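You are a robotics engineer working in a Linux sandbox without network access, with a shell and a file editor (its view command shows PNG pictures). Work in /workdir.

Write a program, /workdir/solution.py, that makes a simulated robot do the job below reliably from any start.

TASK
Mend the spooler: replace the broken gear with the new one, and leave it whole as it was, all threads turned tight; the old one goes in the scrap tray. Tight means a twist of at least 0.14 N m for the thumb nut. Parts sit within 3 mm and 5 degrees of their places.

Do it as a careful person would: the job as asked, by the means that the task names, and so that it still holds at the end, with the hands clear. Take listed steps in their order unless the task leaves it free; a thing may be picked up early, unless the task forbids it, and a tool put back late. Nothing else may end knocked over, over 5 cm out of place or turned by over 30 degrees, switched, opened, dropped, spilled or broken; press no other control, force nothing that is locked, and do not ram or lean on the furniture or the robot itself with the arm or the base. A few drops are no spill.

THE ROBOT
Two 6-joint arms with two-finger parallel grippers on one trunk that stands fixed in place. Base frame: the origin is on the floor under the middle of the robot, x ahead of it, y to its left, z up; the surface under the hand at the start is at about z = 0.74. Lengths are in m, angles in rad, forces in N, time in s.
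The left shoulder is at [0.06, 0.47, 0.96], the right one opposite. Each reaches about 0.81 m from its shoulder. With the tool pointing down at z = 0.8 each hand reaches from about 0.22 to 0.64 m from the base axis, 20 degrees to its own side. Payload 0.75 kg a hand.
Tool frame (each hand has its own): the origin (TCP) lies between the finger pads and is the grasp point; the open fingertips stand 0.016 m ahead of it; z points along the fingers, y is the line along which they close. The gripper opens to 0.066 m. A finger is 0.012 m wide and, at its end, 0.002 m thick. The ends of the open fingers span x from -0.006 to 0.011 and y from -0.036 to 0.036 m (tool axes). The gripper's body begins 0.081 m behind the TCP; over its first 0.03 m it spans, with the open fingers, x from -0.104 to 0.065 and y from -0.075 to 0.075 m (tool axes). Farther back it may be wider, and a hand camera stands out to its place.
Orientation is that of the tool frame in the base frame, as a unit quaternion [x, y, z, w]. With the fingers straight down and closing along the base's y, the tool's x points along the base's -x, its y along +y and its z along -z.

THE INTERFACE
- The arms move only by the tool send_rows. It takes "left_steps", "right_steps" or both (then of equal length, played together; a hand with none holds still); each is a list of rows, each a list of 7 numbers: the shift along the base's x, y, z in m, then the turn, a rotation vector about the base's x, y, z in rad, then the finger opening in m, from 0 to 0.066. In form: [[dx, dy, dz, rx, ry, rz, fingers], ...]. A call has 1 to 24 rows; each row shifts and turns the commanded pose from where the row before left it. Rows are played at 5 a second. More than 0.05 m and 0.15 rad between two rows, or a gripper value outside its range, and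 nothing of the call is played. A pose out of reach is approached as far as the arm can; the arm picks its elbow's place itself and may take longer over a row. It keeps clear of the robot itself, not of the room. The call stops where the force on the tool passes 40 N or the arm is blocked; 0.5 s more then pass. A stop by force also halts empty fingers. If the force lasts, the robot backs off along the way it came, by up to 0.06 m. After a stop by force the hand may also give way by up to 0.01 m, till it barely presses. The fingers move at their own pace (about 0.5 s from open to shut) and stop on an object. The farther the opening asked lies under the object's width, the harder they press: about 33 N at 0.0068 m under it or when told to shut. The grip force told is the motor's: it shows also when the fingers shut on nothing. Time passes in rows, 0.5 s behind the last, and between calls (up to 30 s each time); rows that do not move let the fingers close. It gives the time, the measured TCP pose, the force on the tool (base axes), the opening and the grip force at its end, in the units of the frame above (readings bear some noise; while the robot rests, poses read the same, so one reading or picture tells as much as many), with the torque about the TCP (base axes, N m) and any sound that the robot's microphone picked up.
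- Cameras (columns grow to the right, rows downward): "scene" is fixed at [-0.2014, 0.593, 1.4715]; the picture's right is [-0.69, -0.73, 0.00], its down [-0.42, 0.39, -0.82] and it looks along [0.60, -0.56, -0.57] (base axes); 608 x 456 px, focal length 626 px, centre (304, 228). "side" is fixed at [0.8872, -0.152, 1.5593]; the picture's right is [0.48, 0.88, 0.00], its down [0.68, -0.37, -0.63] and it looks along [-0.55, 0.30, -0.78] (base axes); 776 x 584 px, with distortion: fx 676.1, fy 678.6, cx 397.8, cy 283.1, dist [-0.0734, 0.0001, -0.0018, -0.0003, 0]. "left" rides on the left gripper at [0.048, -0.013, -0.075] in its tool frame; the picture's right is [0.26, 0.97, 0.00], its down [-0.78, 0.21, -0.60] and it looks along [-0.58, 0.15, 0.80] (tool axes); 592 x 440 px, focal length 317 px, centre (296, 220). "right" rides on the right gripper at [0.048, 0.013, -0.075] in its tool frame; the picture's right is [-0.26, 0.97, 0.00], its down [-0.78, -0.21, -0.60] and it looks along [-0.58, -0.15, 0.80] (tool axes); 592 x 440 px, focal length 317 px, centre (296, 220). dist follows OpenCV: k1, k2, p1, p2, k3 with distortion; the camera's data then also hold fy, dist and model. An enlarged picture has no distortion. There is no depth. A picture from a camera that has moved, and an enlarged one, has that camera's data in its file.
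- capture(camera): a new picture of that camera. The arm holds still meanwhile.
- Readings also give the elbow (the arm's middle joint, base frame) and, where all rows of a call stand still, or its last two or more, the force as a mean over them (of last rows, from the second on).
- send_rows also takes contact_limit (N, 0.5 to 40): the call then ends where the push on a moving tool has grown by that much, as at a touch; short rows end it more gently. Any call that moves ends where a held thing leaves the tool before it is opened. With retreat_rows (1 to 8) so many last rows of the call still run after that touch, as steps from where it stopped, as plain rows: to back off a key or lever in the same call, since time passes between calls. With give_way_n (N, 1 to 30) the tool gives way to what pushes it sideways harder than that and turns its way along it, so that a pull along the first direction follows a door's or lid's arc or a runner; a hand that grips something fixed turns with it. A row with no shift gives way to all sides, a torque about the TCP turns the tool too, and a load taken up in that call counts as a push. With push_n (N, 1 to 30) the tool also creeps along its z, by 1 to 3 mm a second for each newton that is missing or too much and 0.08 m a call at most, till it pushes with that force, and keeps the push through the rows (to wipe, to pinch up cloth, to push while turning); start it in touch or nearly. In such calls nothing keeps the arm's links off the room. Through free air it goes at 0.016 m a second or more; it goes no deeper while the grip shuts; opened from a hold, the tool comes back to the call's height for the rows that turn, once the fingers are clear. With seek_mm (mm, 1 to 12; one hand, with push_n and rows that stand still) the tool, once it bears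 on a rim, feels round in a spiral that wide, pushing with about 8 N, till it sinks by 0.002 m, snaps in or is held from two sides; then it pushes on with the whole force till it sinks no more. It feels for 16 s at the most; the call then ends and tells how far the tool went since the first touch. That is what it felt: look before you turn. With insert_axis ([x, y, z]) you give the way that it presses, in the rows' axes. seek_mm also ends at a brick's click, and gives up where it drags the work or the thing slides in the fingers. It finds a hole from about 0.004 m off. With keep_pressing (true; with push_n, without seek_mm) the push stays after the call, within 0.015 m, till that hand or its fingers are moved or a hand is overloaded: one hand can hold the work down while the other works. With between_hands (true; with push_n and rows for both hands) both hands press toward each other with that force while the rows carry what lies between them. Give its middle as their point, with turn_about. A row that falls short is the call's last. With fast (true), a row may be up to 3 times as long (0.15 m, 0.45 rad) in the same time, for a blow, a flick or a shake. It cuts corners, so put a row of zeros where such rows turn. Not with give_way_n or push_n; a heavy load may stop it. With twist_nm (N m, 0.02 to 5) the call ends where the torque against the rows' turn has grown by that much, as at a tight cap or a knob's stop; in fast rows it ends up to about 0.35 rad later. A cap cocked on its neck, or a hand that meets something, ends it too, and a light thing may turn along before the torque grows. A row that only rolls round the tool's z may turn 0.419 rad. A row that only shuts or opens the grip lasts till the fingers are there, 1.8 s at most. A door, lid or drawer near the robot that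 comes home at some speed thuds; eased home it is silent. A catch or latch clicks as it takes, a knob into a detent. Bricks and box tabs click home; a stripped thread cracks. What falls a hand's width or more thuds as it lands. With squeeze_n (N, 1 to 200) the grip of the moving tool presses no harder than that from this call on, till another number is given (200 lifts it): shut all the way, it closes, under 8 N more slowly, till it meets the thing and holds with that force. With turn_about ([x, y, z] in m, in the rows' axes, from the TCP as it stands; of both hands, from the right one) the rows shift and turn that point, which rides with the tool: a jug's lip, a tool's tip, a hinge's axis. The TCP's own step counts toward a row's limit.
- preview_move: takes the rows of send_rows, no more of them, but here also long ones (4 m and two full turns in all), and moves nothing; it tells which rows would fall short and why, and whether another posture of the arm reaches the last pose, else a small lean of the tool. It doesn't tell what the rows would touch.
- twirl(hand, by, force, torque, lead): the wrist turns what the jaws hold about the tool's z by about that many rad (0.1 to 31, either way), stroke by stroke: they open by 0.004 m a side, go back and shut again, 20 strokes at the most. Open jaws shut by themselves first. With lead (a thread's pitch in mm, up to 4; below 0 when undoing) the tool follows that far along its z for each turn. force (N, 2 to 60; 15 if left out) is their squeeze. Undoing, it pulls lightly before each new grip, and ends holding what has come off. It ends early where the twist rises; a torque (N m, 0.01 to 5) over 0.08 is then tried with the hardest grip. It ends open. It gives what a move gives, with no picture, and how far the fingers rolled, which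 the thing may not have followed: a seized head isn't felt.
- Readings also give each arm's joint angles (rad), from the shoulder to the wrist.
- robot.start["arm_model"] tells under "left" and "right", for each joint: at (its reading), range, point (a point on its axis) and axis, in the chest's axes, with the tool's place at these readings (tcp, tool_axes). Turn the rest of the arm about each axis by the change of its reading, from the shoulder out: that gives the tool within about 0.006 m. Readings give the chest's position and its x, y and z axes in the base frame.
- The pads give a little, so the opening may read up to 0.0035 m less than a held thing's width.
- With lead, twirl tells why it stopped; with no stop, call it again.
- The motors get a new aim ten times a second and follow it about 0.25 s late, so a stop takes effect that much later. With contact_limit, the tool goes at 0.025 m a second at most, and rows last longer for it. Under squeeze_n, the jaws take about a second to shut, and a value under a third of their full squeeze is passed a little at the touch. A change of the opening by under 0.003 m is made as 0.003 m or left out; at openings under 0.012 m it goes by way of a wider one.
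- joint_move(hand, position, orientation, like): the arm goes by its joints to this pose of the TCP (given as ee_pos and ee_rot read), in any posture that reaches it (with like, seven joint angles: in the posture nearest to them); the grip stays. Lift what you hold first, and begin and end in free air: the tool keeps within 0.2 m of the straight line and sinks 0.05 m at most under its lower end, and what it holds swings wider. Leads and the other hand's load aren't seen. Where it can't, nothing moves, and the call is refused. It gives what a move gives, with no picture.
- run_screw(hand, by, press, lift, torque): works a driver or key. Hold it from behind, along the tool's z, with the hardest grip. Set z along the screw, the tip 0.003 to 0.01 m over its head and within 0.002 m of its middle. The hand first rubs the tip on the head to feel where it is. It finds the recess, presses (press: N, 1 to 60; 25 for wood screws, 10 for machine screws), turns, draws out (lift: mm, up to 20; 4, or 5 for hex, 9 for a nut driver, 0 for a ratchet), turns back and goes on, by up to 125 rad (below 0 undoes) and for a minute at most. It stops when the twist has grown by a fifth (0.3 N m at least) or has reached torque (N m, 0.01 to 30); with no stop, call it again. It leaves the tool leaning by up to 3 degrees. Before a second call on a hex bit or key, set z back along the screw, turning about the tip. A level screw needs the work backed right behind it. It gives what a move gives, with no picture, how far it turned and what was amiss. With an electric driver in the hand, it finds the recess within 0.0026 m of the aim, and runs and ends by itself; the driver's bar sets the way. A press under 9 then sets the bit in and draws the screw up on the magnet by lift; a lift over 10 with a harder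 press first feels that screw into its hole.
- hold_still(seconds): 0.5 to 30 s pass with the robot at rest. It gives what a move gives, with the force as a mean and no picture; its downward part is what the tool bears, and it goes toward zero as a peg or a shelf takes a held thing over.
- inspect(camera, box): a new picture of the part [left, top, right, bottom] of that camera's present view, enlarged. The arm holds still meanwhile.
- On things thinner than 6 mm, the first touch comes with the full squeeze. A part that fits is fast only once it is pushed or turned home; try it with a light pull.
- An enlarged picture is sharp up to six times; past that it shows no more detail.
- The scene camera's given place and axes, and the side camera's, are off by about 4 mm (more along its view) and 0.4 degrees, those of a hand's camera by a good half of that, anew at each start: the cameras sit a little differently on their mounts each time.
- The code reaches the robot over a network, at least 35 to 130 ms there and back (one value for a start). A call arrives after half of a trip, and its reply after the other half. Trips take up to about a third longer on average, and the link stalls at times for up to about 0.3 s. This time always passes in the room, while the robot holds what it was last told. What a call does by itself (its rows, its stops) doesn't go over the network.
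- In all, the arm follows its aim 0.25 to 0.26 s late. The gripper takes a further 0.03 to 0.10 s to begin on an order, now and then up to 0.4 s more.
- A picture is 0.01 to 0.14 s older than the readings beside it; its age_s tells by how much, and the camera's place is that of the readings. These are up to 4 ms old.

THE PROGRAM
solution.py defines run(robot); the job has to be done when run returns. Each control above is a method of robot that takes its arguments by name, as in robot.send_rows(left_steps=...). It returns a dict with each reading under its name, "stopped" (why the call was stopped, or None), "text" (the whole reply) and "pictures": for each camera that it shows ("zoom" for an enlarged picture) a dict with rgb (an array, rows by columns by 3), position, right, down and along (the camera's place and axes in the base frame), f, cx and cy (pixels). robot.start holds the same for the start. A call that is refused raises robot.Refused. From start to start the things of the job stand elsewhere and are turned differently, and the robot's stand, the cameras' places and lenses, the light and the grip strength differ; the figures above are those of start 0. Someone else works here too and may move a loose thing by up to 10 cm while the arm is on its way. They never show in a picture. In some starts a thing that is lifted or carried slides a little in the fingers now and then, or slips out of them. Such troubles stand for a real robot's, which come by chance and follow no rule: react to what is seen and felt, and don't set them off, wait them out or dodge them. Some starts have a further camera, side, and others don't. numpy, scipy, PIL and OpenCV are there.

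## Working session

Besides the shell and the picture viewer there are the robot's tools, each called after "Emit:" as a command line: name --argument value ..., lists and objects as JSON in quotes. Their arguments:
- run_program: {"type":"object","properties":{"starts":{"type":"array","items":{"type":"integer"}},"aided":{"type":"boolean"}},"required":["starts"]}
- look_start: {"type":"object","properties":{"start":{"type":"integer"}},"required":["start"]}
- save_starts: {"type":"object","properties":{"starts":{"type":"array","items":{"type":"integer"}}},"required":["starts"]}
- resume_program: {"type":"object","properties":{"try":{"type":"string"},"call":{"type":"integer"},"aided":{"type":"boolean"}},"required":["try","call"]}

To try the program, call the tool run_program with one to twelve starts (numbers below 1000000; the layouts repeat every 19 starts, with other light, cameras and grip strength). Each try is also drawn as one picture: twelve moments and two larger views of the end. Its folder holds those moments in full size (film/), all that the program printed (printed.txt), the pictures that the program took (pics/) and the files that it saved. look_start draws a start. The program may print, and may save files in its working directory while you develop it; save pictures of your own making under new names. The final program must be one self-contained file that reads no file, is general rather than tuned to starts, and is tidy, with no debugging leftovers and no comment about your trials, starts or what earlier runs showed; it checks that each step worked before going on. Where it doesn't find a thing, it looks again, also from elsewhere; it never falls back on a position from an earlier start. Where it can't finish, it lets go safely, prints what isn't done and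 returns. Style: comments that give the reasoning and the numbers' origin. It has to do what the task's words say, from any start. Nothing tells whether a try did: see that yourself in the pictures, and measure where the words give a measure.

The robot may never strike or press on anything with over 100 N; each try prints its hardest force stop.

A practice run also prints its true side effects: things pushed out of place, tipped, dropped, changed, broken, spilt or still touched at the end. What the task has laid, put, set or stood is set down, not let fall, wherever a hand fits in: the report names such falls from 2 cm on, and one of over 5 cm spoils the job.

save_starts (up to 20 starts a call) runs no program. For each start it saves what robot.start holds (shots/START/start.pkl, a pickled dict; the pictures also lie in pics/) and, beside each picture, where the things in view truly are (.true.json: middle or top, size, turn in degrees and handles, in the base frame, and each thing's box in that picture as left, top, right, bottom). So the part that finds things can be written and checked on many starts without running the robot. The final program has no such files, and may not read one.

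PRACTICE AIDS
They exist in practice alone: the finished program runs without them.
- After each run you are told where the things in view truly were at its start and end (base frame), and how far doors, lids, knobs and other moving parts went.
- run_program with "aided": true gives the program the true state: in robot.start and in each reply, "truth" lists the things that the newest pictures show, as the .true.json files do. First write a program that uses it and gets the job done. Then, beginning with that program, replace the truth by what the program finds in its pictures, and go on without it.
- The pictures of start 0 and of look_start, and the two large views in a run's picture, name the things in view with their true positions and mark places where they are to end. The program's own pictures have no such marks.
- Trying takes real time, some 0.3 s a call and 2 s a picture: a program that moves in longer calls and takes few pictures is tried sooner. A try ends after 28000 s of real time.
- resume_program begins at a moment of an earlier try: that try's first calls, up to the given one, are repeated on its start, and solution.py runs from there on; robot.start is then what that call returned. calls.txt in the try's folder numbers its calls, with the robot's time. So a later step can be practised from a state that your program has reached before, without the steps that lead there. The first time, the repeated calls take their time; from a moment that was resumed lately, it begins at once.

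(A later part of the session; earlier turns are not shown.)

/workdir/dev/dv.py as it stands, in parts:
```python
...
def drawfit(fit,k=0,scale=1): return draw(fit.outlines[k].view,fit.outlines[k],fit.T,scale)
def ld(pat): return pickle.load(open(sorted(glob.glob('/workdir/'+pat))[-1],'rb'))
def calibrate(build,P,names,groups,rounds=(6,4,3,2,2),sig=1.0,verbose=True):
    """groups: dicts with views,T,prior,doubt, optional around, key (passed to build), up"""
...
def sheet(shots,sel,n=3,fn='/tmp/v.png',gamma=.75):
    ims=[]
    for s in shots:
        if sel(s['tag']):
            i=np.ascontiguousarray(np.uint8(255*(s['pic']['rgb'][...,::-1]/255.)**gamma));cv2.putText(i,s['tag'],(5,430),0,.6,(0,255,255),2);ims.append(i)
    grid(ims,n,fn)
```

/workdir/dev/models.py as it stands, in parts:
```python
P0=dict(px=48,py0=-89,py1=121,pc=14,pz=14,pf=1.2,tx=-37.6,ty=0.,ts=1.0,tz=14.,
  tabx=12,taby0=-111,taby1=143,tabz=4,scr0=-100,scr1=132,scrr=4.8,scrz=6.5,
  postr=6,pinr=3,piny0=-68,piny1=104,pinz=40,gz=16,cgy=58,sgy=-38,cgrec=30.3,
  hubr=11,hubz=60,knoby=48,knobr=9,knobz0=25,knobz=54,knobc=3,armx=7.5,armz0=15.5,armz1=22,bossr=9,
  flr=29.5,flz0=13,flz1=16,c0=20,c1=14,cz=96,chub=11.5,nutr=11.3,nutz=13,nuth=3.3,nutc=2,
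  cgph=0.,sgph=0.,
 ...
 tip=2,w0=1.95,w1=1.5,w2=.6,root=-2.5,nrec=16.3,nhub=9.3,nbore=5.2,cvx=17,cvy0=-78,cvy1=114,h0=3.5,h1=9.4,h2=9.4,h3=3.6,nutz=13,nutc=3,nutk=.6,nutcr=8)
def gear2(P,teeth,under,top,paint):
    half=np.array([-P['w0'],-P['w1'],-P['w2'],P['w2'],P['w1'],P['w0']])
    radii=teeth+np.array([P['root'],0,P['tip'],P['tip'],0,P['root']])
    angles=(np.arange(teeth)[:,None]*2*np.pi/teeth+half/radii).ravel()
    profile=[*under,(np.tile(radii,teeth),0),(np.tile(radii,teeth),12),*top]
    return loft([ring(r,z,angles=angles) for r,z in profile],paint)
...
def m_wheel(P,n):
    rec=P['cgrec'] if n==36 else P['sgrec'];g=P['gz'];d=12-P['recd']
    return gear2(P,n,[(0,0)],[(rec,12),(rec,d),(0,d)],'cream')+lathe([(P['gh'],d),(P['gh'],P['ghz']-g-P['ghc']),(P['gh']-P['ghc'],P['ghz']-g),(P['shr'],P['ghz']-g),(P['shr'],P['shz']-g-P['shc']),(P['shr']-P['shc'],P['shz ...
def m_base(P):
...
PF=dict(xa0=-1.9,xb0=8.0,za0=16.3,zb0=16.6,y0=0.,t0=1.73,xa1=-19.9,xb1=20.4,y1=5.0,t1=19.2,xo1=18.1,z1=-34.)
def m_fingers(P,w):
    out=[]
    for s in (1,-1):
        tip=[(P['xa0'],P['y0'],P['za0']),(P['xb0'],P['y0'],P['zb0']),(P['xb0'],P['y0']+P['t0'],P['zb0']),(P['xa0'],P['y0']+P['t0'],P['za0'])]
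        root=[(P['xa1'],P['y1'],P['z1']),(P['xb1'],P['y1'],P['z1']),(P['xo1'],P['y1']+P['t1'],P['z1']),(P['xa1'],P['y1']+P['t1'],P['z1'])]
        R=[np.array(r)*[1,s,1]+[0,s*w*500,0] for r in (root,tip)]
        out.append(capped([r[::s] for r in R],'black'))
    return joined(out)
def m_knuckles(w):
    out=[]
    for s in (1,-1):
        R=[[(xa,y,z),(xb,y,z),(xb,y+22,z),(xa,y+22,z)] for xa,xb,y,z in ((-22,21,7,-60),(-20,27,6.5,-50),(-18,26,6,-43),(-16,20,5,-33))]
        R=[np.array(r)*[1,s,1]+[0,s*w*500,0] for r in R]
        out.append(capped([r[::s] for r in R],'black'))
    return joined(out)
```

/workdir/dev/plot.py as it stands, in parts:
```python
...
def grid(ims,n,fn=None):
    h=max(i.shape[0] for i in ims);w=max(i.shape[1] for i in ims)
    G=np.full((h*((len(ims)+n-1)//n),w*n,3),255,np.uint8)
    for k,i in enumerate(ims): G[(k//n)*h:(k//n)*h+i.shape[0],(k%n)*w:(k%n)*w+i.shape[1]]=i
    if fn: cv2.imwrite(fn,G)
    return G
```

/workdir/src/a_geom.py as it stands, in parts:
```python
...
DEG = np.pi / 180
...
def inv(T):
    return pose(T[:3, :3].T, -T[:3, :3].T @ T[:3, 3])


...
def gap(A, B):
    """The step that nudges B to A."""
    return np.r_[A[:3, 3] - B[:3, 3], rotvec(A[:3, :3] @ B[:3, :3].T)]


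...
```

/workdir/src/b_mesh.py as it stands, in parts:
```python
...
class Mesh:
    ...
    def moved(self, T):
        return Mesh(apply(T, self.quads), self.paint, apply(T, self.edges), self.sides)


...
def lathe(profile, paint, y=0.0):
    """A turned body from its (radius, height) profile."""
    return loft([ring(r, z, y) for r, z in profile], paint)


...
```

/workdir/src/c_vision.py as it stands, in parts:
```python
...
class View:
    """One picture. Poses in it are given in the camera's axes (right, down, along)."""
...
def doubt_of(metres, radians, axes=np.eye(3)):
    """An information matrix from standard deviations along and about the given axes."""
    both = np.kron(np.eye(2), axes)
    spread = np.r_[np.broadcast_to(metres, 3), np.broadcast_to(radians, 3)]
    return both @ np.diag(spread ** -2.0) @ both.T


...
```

View /workdir/start0/pics/000_scene.png

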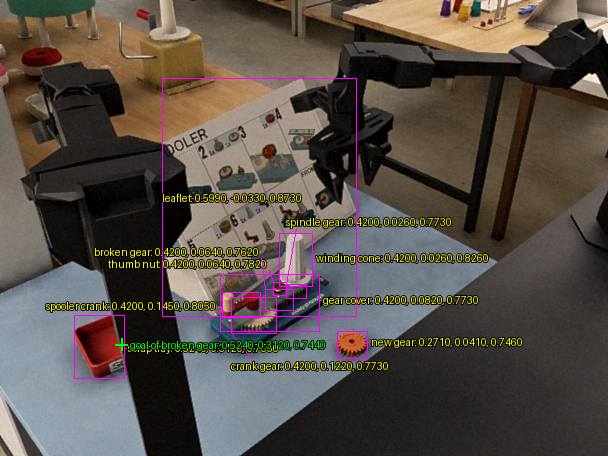

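```bash
cd /workdir; cat dev/plot.py; tail -5 runs/014_start8/calls.txt; head -3 runs/014_start8/calls.txt; python3 -c "
import pickle
for r in ('011','014'):
    s=pickle.load(open(f'runs/{r}_start8/shots.pkl','rb'))
    print([x['tag'] for x in s])
print(s[-1]['truth'])
"; cat start0/pics/000_scene.true.json 2>/dev/null | head -50; ls shots/0 shots/0/pics
```

```text
import numpy as np,cv2
def panel(series,title='',W=500,H=320):
    im=np.full((H,W,3),255,np.uint8)
    xs=np.concatenate([s[0] for s in series]);ys=np.concatenate([s[1] for s in series])
    x0,x1,y0,y1=xs.min(),xs.max(),ys.min(),ys.max()
    if x1==x0:x1+=1
    if y1==y0:y1+=1
    cols=[(200,0,0),(0,0,220),(0,150,0),(150,0,150),(0,140,200),(0,0,0)]
    f=lambda x,y:(int(45+(x-x0)/(x1-x0)*(W-55)),int(H-25-(y-y0)/(y1-y0)*(H-45)))
    for t in np.linspace(0,1,5):
        x=x0+t*(x1-x0);y=y0+t*(y1-y0)
        cv2.line(im,f(x,y0),f(x,y1),(220,220,220));cv2.line(im,f(x0,y),f(x1,y),(220,220,220))
        cv2.putText(im,f'{x:.3g}',(f(x,y0)[0]-15,H-8),0,0.4,(0,0,0));cv2.putText(im,f'{y:.3g}',(2,f(x0,y)[1]+4),0,0.4,(0,0,0))
    for s,c in zip(series,cols*5):
        P=[f(x,y) for x,y in zip(s[0],s[1])]
        if len(s)<3:
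            for p,q in zip(P,P[1:]): cv2.line(im,p,q,c,1,cv2.LINE_AA)
        for p in P: cv2.circle(im,p,2,c,-1)
    cv2.putText(im,title,(50,14),0,0.5,(0,0,0))
    return im
def grid(ims,n,fn=None):
    h=max(i.shape[0] for i in ims);w=max(i.shape[1] for i in ims)
    G=np.full((h*((len(ims)+n-1)//n),w*n,3),255,np.uint8)
    for k,i in enumerate(ims): G[(k//n)*h:(k//n)*h+i.shape[0],(k%n)*w:(k%n)*w+i.shape[1]]=i
    if fn: cv2.imwrite(fn,G)
    return G
270 298.7 s capture
271 298.9 s inspect
272 299.1 s inspect
273 299.2 s inspect
274 301.6 s send_rows
1 1.6 s send_rows
2 4.3 s send_rows
3 4.4 s capture
['first', 'second', 'third', 'pre cone', 'at cone', 'cone gripped', 'cone up', 'cone down', 'pre crank', 'spindle', 'at crank', 'crank up', 'crank down', 'open0', 'open0 z-38', 'open0 z0', 'open0 z58', 'open1', 'open1 z-38', 'open1 z0', 'open1 z58', 'open2', 'open2 z-38', 'open2 z0', 'open2 z58', 'open3', 'open3 z-38', 'open3 z0', 'open3 z58']
['nut held', 'nut held z', 'nut down', 'nut down z', 'pre cover', 'stud z', 'at cover', 'cover 0.004', 'cover 0.008', 'cover 0.012', 'cover 0.018', 'cover 0.03', 'cover carried', 'cover down', 'cover down2', 'cover down3', 'pre old', 'old z', 'at old', 'old 0.004', 'old 0.008', 'old 0.012', 'old 0.02', 'old 0.035', 'old down', 'bare0', 'bare0 z-45', 'bare0 z0', 'bare0 z70', 'bare1', 'bare1 z-45', 'bare1 z0', 'bare1 z70', 'bare2', 'bare2 z-45', 'bare2 z0', 'bare2 z70', 'bare3', 'bare3 z-45', 'bare3 z0', 'bare3 z70', 'bare4', 'bare4 z-45', 'bare4 z0', 'bare4 z70', 'bare5', 'bare5 z-45', 'bare5 z0', 'bare5 z70', 'bare6', 'bare6 z-45', 'bare6 z0', 'bare6 z70']
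{'crank gear': {'name': 'crank gear', 'centre': [0.37, 0.122, 0.773], 'size': [0.071, 0.071, 0.034], 'yaw': -89.0, 'tilt': 0, 'foot_top_z': [0.756, 0.79]}, 'spindle gear': {'name': 'spindle gear', 'centre': [0.37, 0.026, 0.773], 'size': [0.031, 0.031, 0.034], 'yaw': -90.0, 'tilt': 0, 'foot_top_z': [0.756, 0.79]}, 'new gear': {'name': 'new gear', 'centre': [0.225, 0.051, 0.746], 'size': [0.043, 0.043, 0.012], 'yaw': -61.0, 'tilt': 0, 'foot_top_z': [0.74, 0.752]}, 'gear cover': {'name': 'gear cover', 'centre': [0.392, 0.358, 0.743], 'size': [0.192, 0.034, 0.006], 'yaw': -90.0, 'tilt': 0, 'foot_top_z': [0.74, 0.746]}, 'thumb nut': {'name': 'thumb nut', 'centre': [0.279, 0.108, 0.746], 'size': [0.022, 0.022, 0.013], 'yaw': -70.0, 'tilt': 0, 'foot_top_z': [0.74, 0.753]}, 'spooler crank': {'name': 'spooler crank', 'centre': [0.28, 0.198, 0.762], 'size': [0.068, 0.022, 0.054], 'yaw': -91.0, 'tilt': 18, 'foot_top_z': [0.725, 0.799]}, 'winding cone': {'name': 'winding cone', 'centre': [0.261, -0.035, 0.788], 'size': [0.058, 0.058, 0.096], 'yaw': -90.0, 'tilt': 0, 'foot_top_z': [0.74, 0.836]}, 'broken gear': {'name': 'broken gear', 'centre': [0.247, 0.302, 0.75], 'size': [0.043, 0.043, 0.012], 'yaw': -58.0, 'tilt': 0, 'foot_top_z': [0.744, 0.756]}, 'scrap tray': {'name': 'scrap tray', 'centre': [0.249, 0.304, 0.755], 'size': [0.12, 0.1, 0.03], 'yaw': -65.0, 'tilt': 0, 'foot_top_z': [0.74, 0.77]}, 'leaflet': {'name': 'leaflet', 'centre': [0.589, 0.182, 0.873], 'size': [0.42, 0.193, 0.265], 'yaw': -92.0, 'tilt': 0, 'foot_top_z': [0.74, 1.005]}}
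shots/0:
pics
start.pkl

shots/0/pics:
000_left.json
000_left.png
000_left.true.json
000_right.json
000_right.png
000_right.true.json
000_scene.json
000_scene.png
000_scene.true.json
000_side.json
000_side.png
000_side.true.json
```

```bash
cd /workdir; cat > /tmp/a.py <<'E'
from dv import *
a=ld('runs/011_start8/shots.pkl');b=ld('runs/014_start8/shots.pkl')
sheet(a+b,lambda t:t in('at cone','cone up','cone down','at crank','crank up','crank down','nut held','nut held z','nut down z'),3,'/tmp/v.png')
sheet(a+b,lambda t:t in('pre cover','stud z','cover 0.018','cover carried','cover down','cover down3','old z','old 0.02','bare2 z0'),3,'/tmp/w.png')
E
cd dev; PYTHONPATH=. python3 /tmp/a.py
```

```text
Traceback (most recent call last):
  File "/tmp/a.py", line 1, in <module>
    from dv import *
  File "/workdir/dev/dv.py", line 4, in <module>
    exec(compile(open('/workdir/'+f).read(),f,'exec'))
    ~~~~^^^^^^^^^^^^^^^^^^^^^^^^^^^^^^^^^^^^^^^^^^^^^^
  File "src/a_geom.py", line 3, in <module>
    for f in ('src/a_geom.py','src/b_mesh.py','src/c_vision.py','dev/models.py'):
    ^^^^^^^^^^
ModuleNotFoundError: No module named 'cv2'
```

View /tmp/v.png

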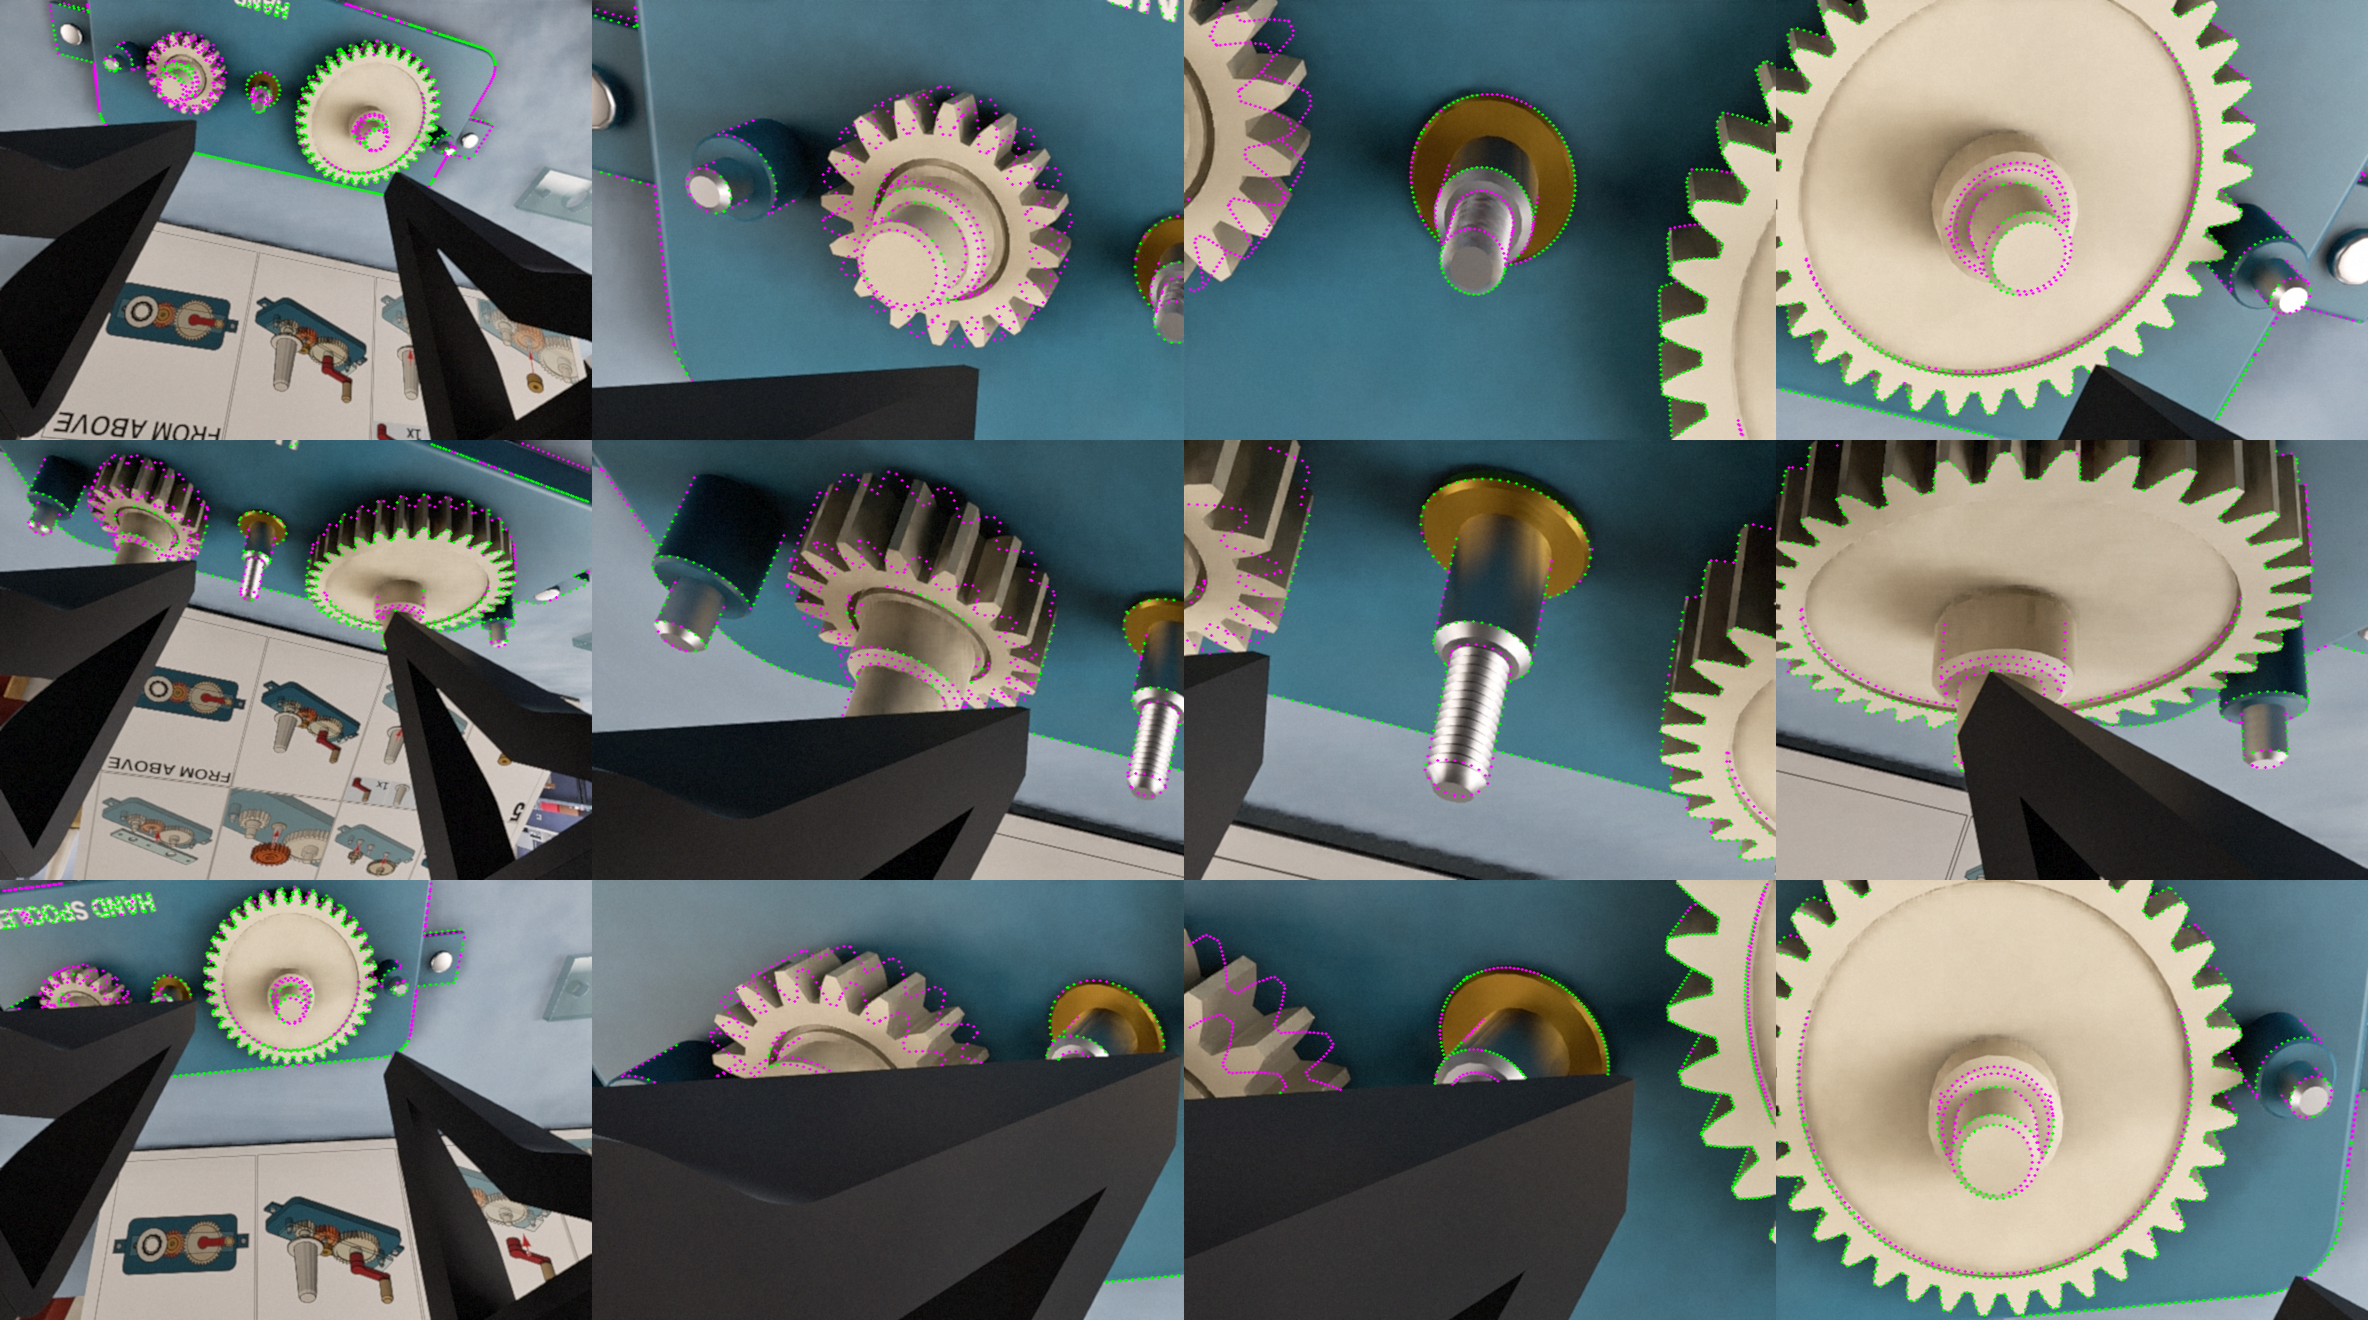

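View /tmp/w.png

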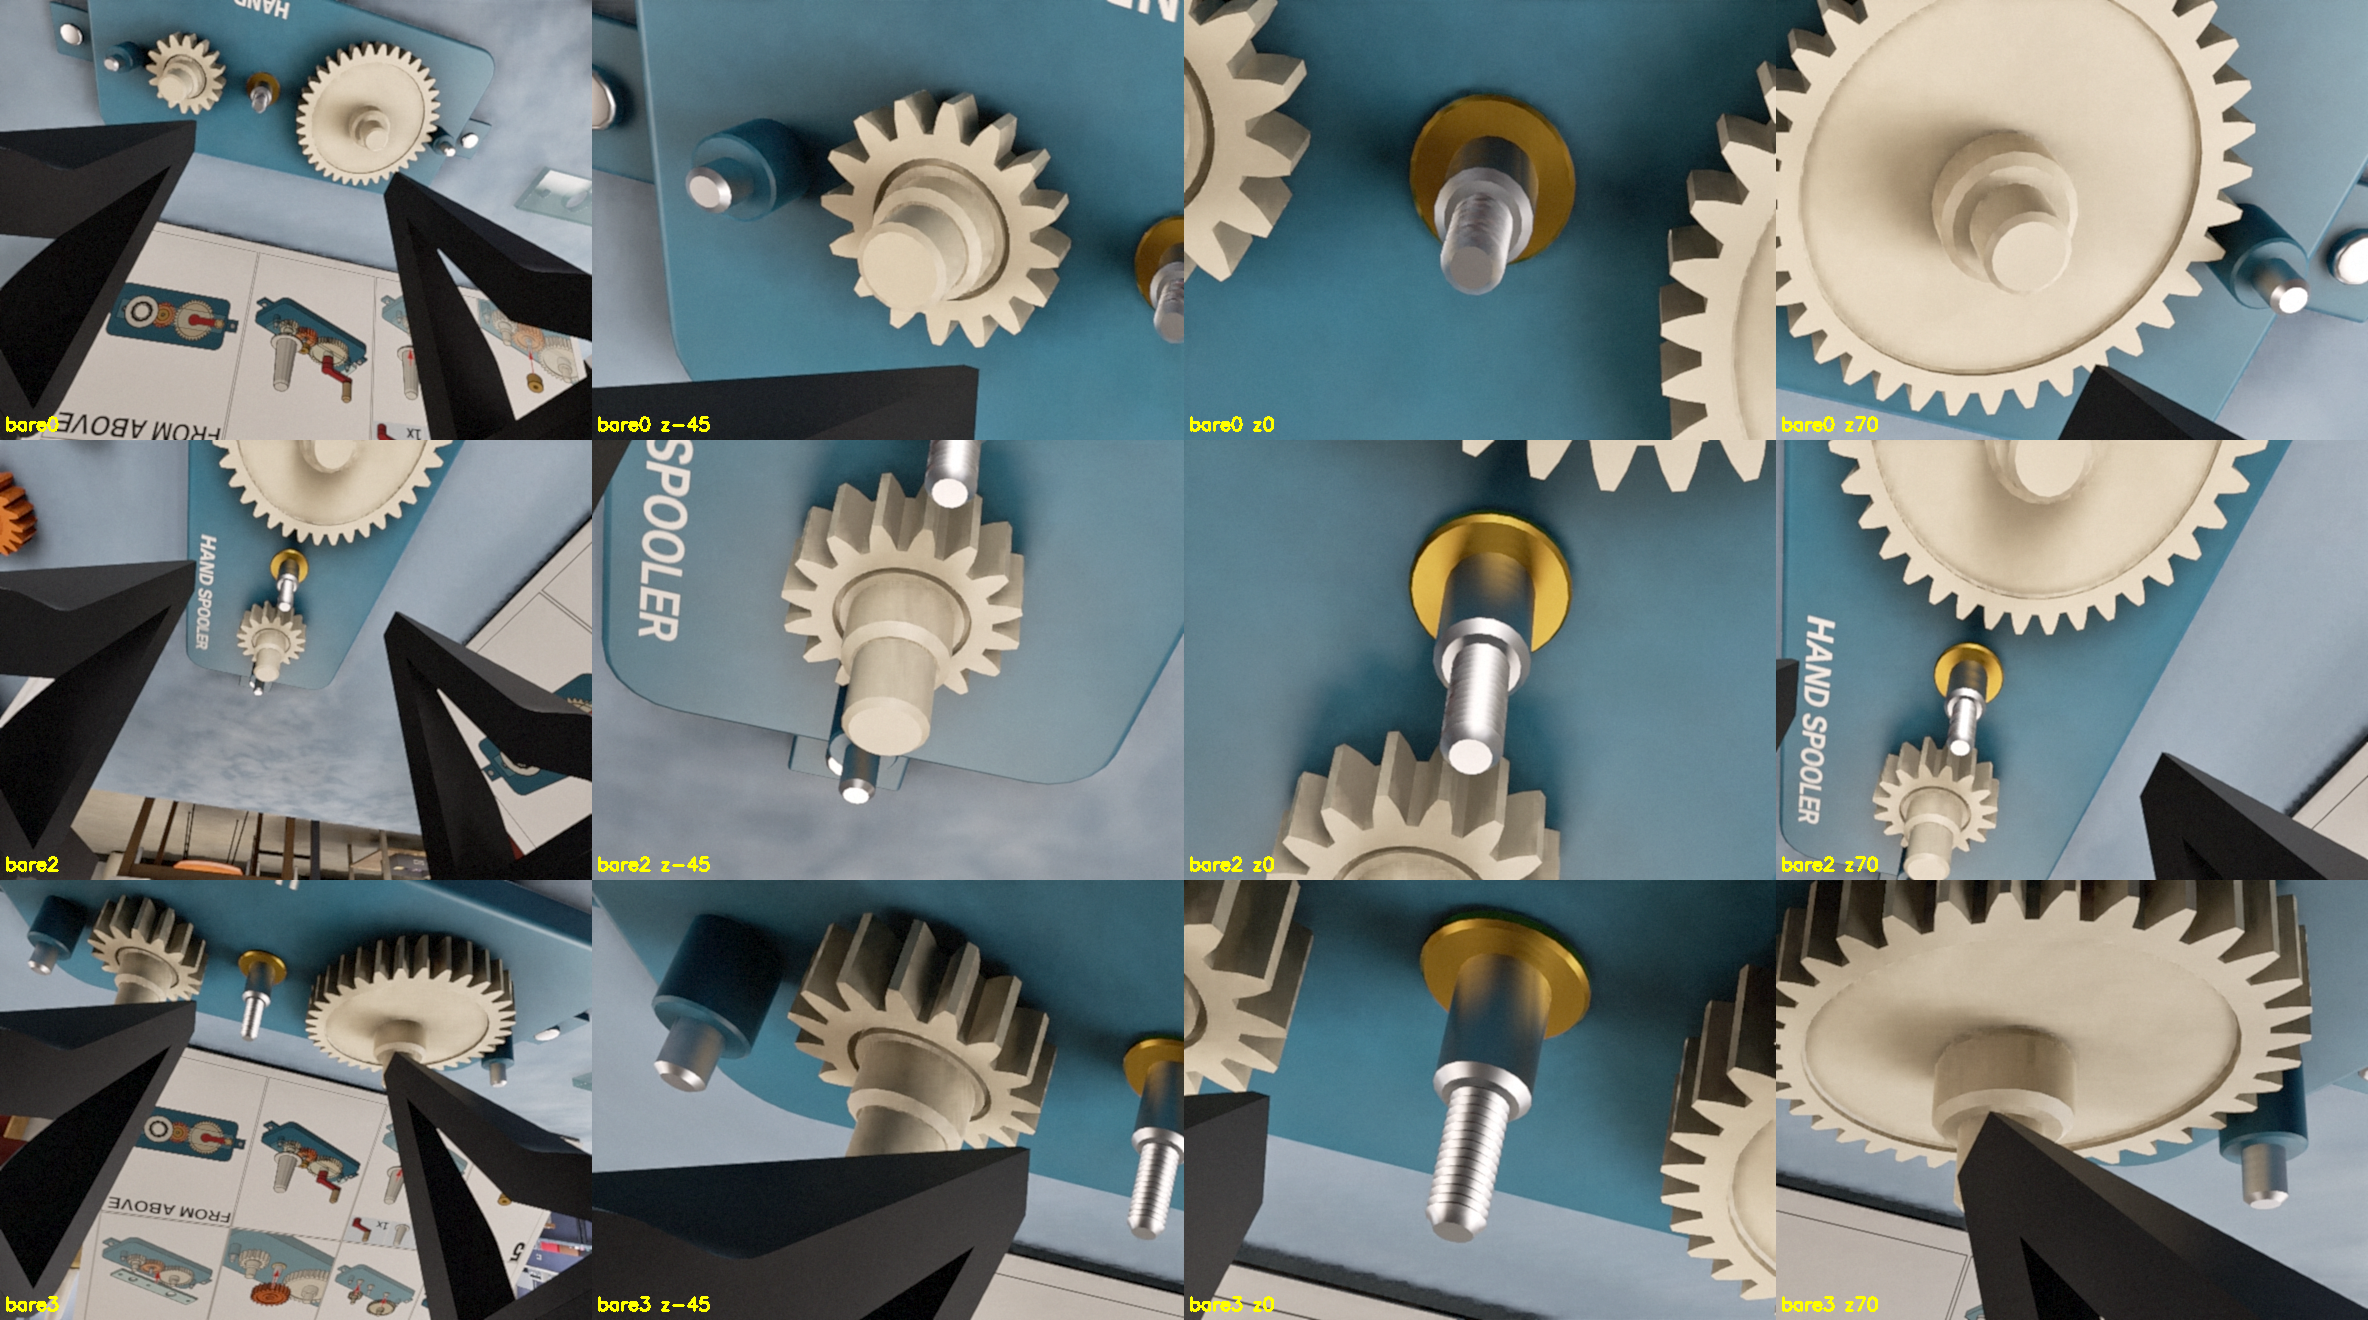

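```bash
cd /workdir; echo $PYTHONPATH; cat > dev/py <<'E'
#!/bin/bash
PYTHONPATH=$PYTHONPATH:/workdir/dev exec python3 "$@"
E
chmod +x dev/py; dev/py /tmp/a.py
```

```text
(no output)
```

View /tmp/v.png

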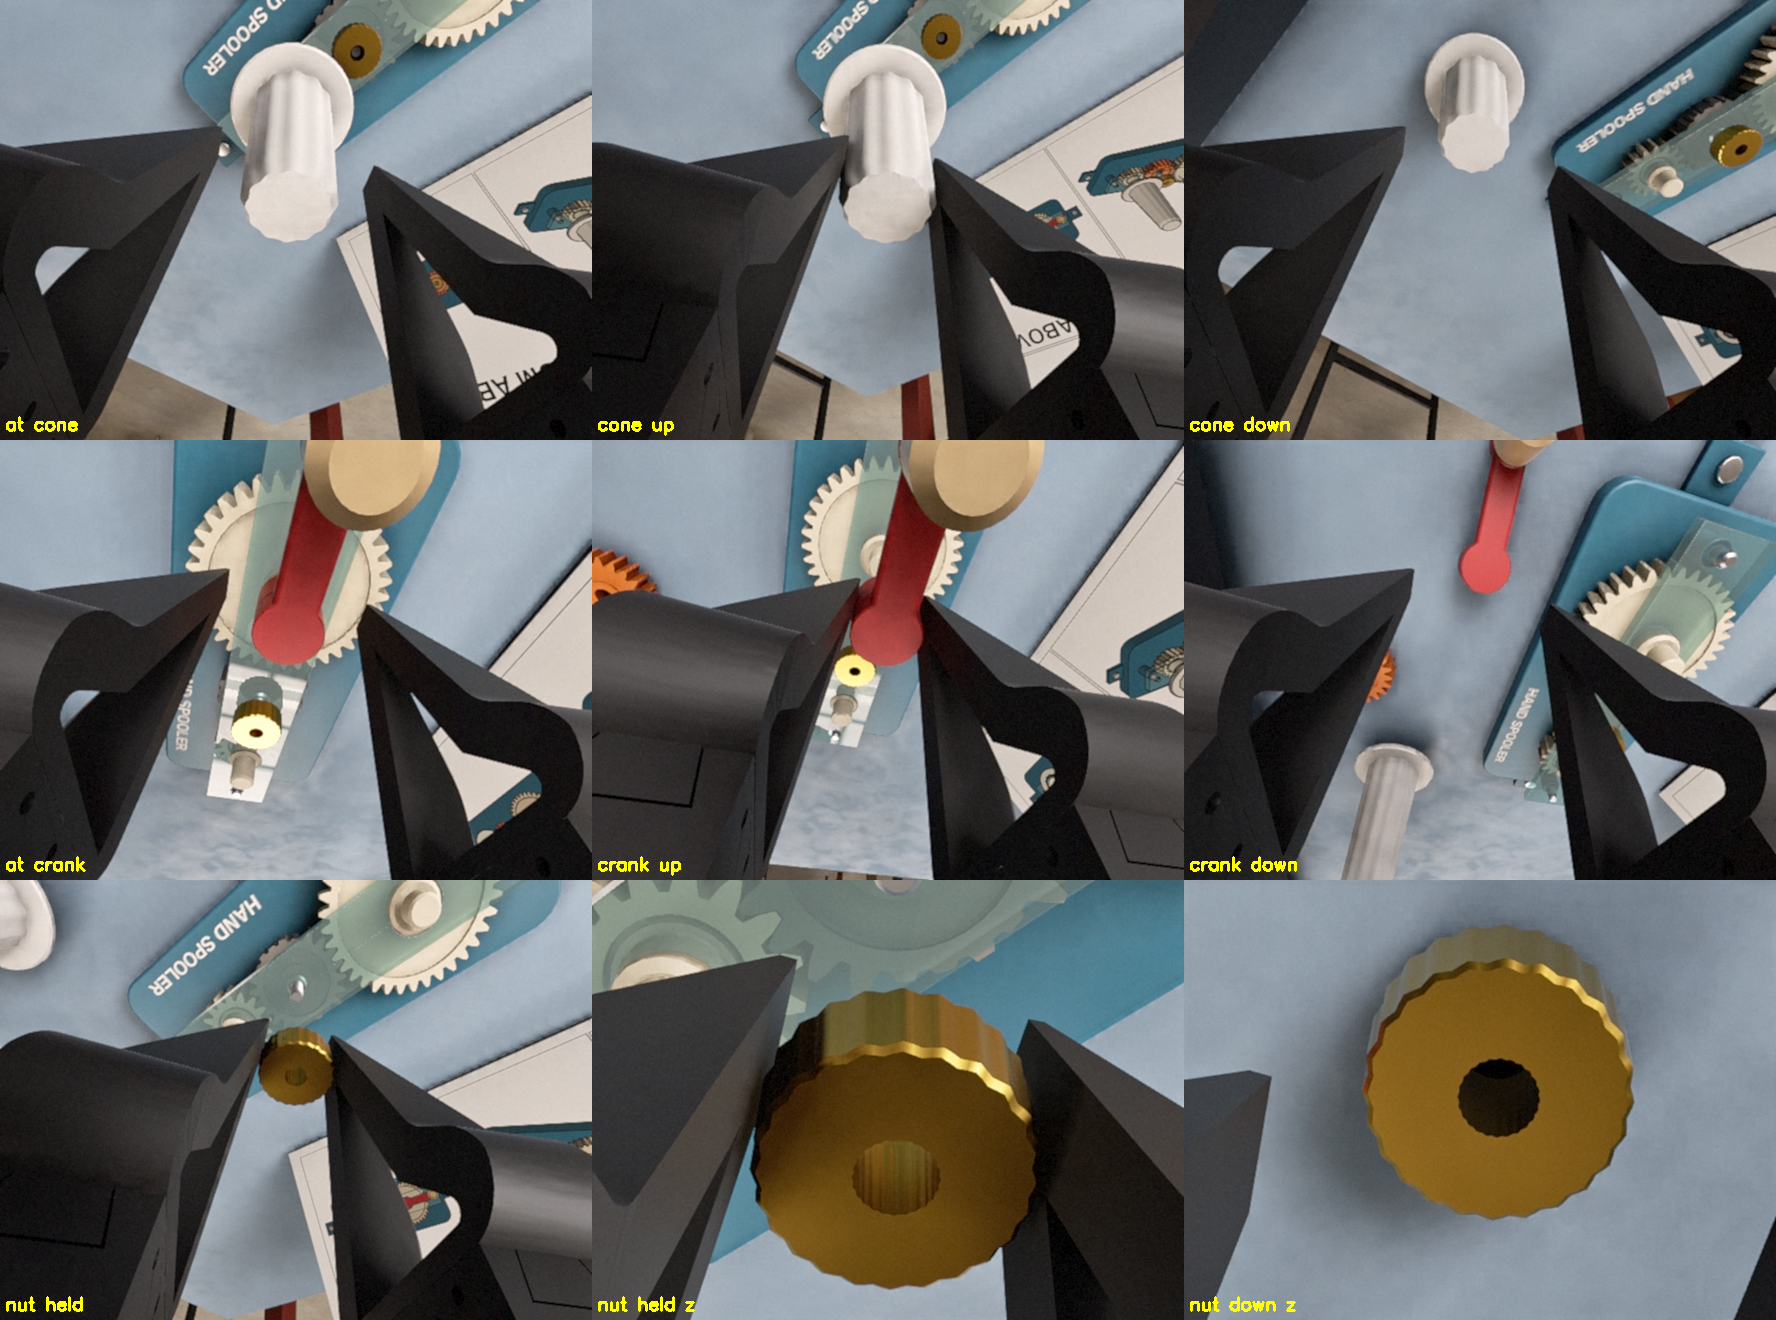

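View /tmp/w.png

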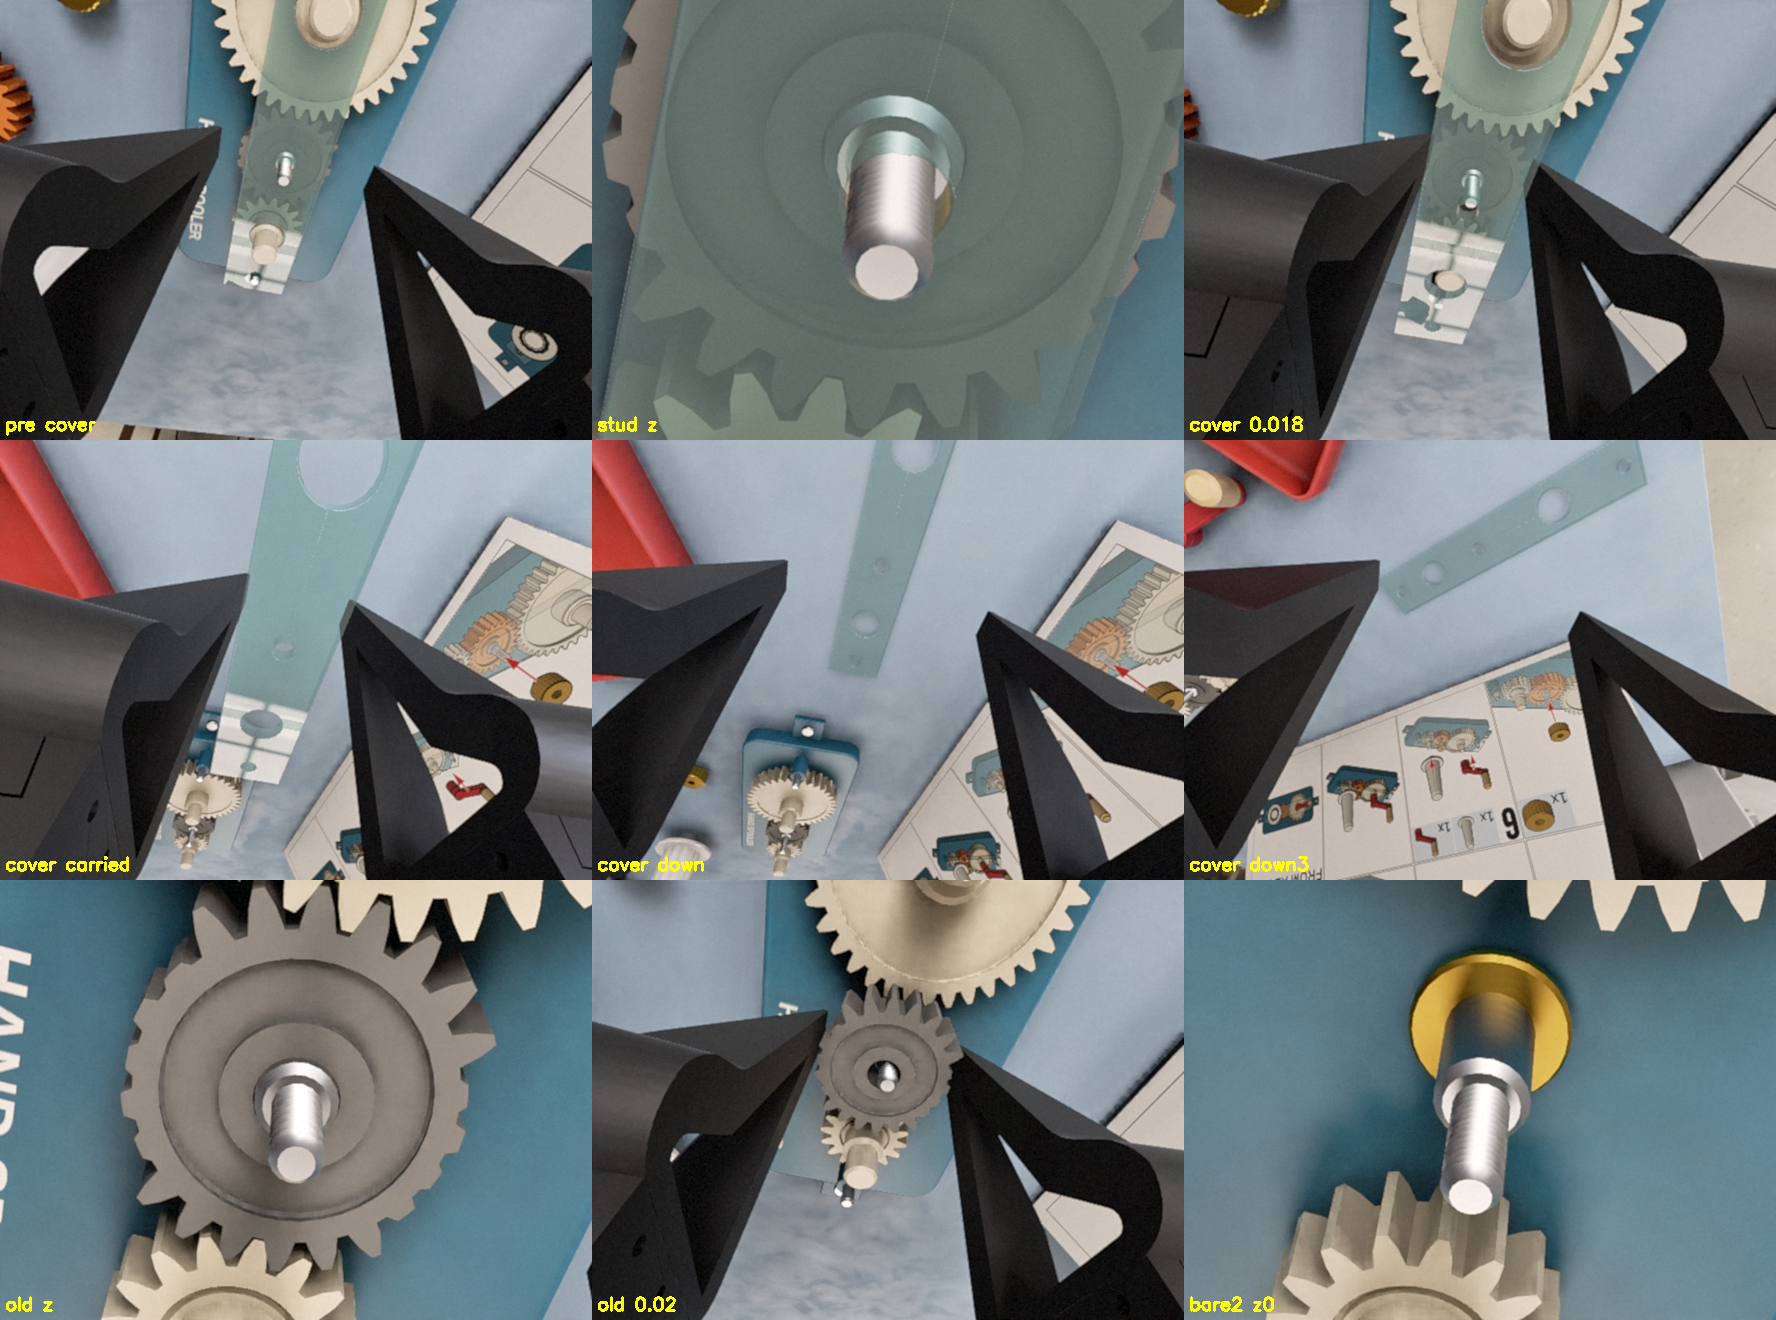

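```bash
cd /workdir; ls /tmp/*.py; python3 - <<'E'
import re
s=open('dev/models.py').read()
s=s.replace("""def gear2(P""","""P0.update(px=47.55,py0=-87.65,py1=119.3,pc=13.6,pz=13.2,pf=0.05,tx=-37.93,ty=0.86,tz=14.3,tabz=4.8,postz=29.5,pinz=38.9,piny1=103.8,washz=15.5,axz=30.3,studz=44.3,cgrec=30.34,sgrec=10.3,recd=1.5,tip=2.03,w0=2.18,w1=1.53,w2=.64,root=-2.45,sgph=0,gh36=10,gh16=8,ghz36=37,ghz16=37,ghc=1.2)
def gear2(P""")
s=s.replace("""    return gear2(P,n,[(0,0)],[(rec,12),(rec,d),(0,d)],'cream')+lathe(""","""    P={**P,'gh':P['gh%d'%n],'ghz':P['ghz%d'%n]}
    return gear2(P,n,[(0,0)],[(rec,12),(rec,d),(0,d)],'cream')+lathe(""")
open('dev/models.py','w').write(s)
E
cat > /tmp/c1.py <<'E'
from dv import *
b=ld('runs/014_start8/shots.pkl')
groups=[]
for k in range(7):
    S=[s for s in b if s['tag'].startswith(f'bare{k}')]
    s=S[0];v=View(s['pic']);T=inv(s['told'])@s['B']
    fing=(m_fingers(PF,s['width'])+m_knuckles(s['width'])).moved(inv(s['mount']))
    # zoomed views: express as same camera pose with shifted centre if axes equal
    views=[v]
    for z in S[1:]:
        w=View(z['pic'])
        if k==0: print(gap(w.camera,v.camera),w.f,w.centre)
        views.append(w)
    groups.append(dict(views=views,T=T,prior=T,doubt=doubt_of(.002,1*DEG),around=fing))
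names='px py0 py1 pc pz tx ty tz tabz postz pinz piny0 piny1 washz washr axz axr studz studr studc cgrec sgrec recd tip w0 w1 w2 root sgph cgph gh36 gh16 ghz36 ghz16 ghc shr shz shc'.split()
P=calibrate(m_base,P0,names,groups,rounds=(6,4,3,2,2))
pickle.dump(P,open('/workdir/dev/cal2.pkl','wb'))
grid([drawfit(groups[k]['fit'],j) for k in (0,2,3) for j in range(4)],4,'/tmp/v.png')
E
time dev/py /tmp/c1.py
```

```text
/tmp/a.py
/tmp/lay.py
/tmp/t.py
/tmp/t2.py
[ 0.  0.  0. -0. -0. -0.] 999.3 [698.6 680.8]
[ 0.  0.  0. -0. -0. -0.] 1568.9 [471.  825.1]
[ 0.  0.  0. -0. -0. -0.] 1124.9 [-32.4 538.5]
6 support 0.544 max step 0.557
4 support 0.615 max step 0.318
3 support 0.624 max step 0.293
2 support 0.64 max step 0.145
2 support 0.649 max step 0.124
px=47.64(0.03) py0=-87.76(0.09) py1=119.33(0.08) pc=13.47(0.18) pz=13.11(0.05) tx=-38.12(0.03) ty=0.91(0.04) tz=14.09(0.06) tabz=4.75(0.14) postz=29.40(0.09) pinz=38.76(0.09) piny0=-68.24(0.06) piny1=103.70(0.07) washz=15.39(0.04) washr=8.97(0.01) axz=30.19(0.04) axr=5.05(0.02) studz=44.79(0.52) studr=3.04(0.02) studc=1.38(0.53) cgrec=30.35(0.02) sgrec=10.37(0.03) recd=1.56(0.06) tip=2.07(0.01) w0=2.11(0.02) w1=1.53(0.01) w2=0.66(0.01) root=-2.43(0.01) sgph=-0.29(0.03) cgph=0.48(0.01) gh36=10.00(0.04) gh16=8.01(0.03) ghz36=36.48(0.06) ghz16=36.52(0.04) ghc=0.01(0.02) shr=6.00(0.02) shz=49.95(0.03) shc=1.01(0.02)
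real	0m8.957s
user	0m12.837s
sys	0m0.136s
```

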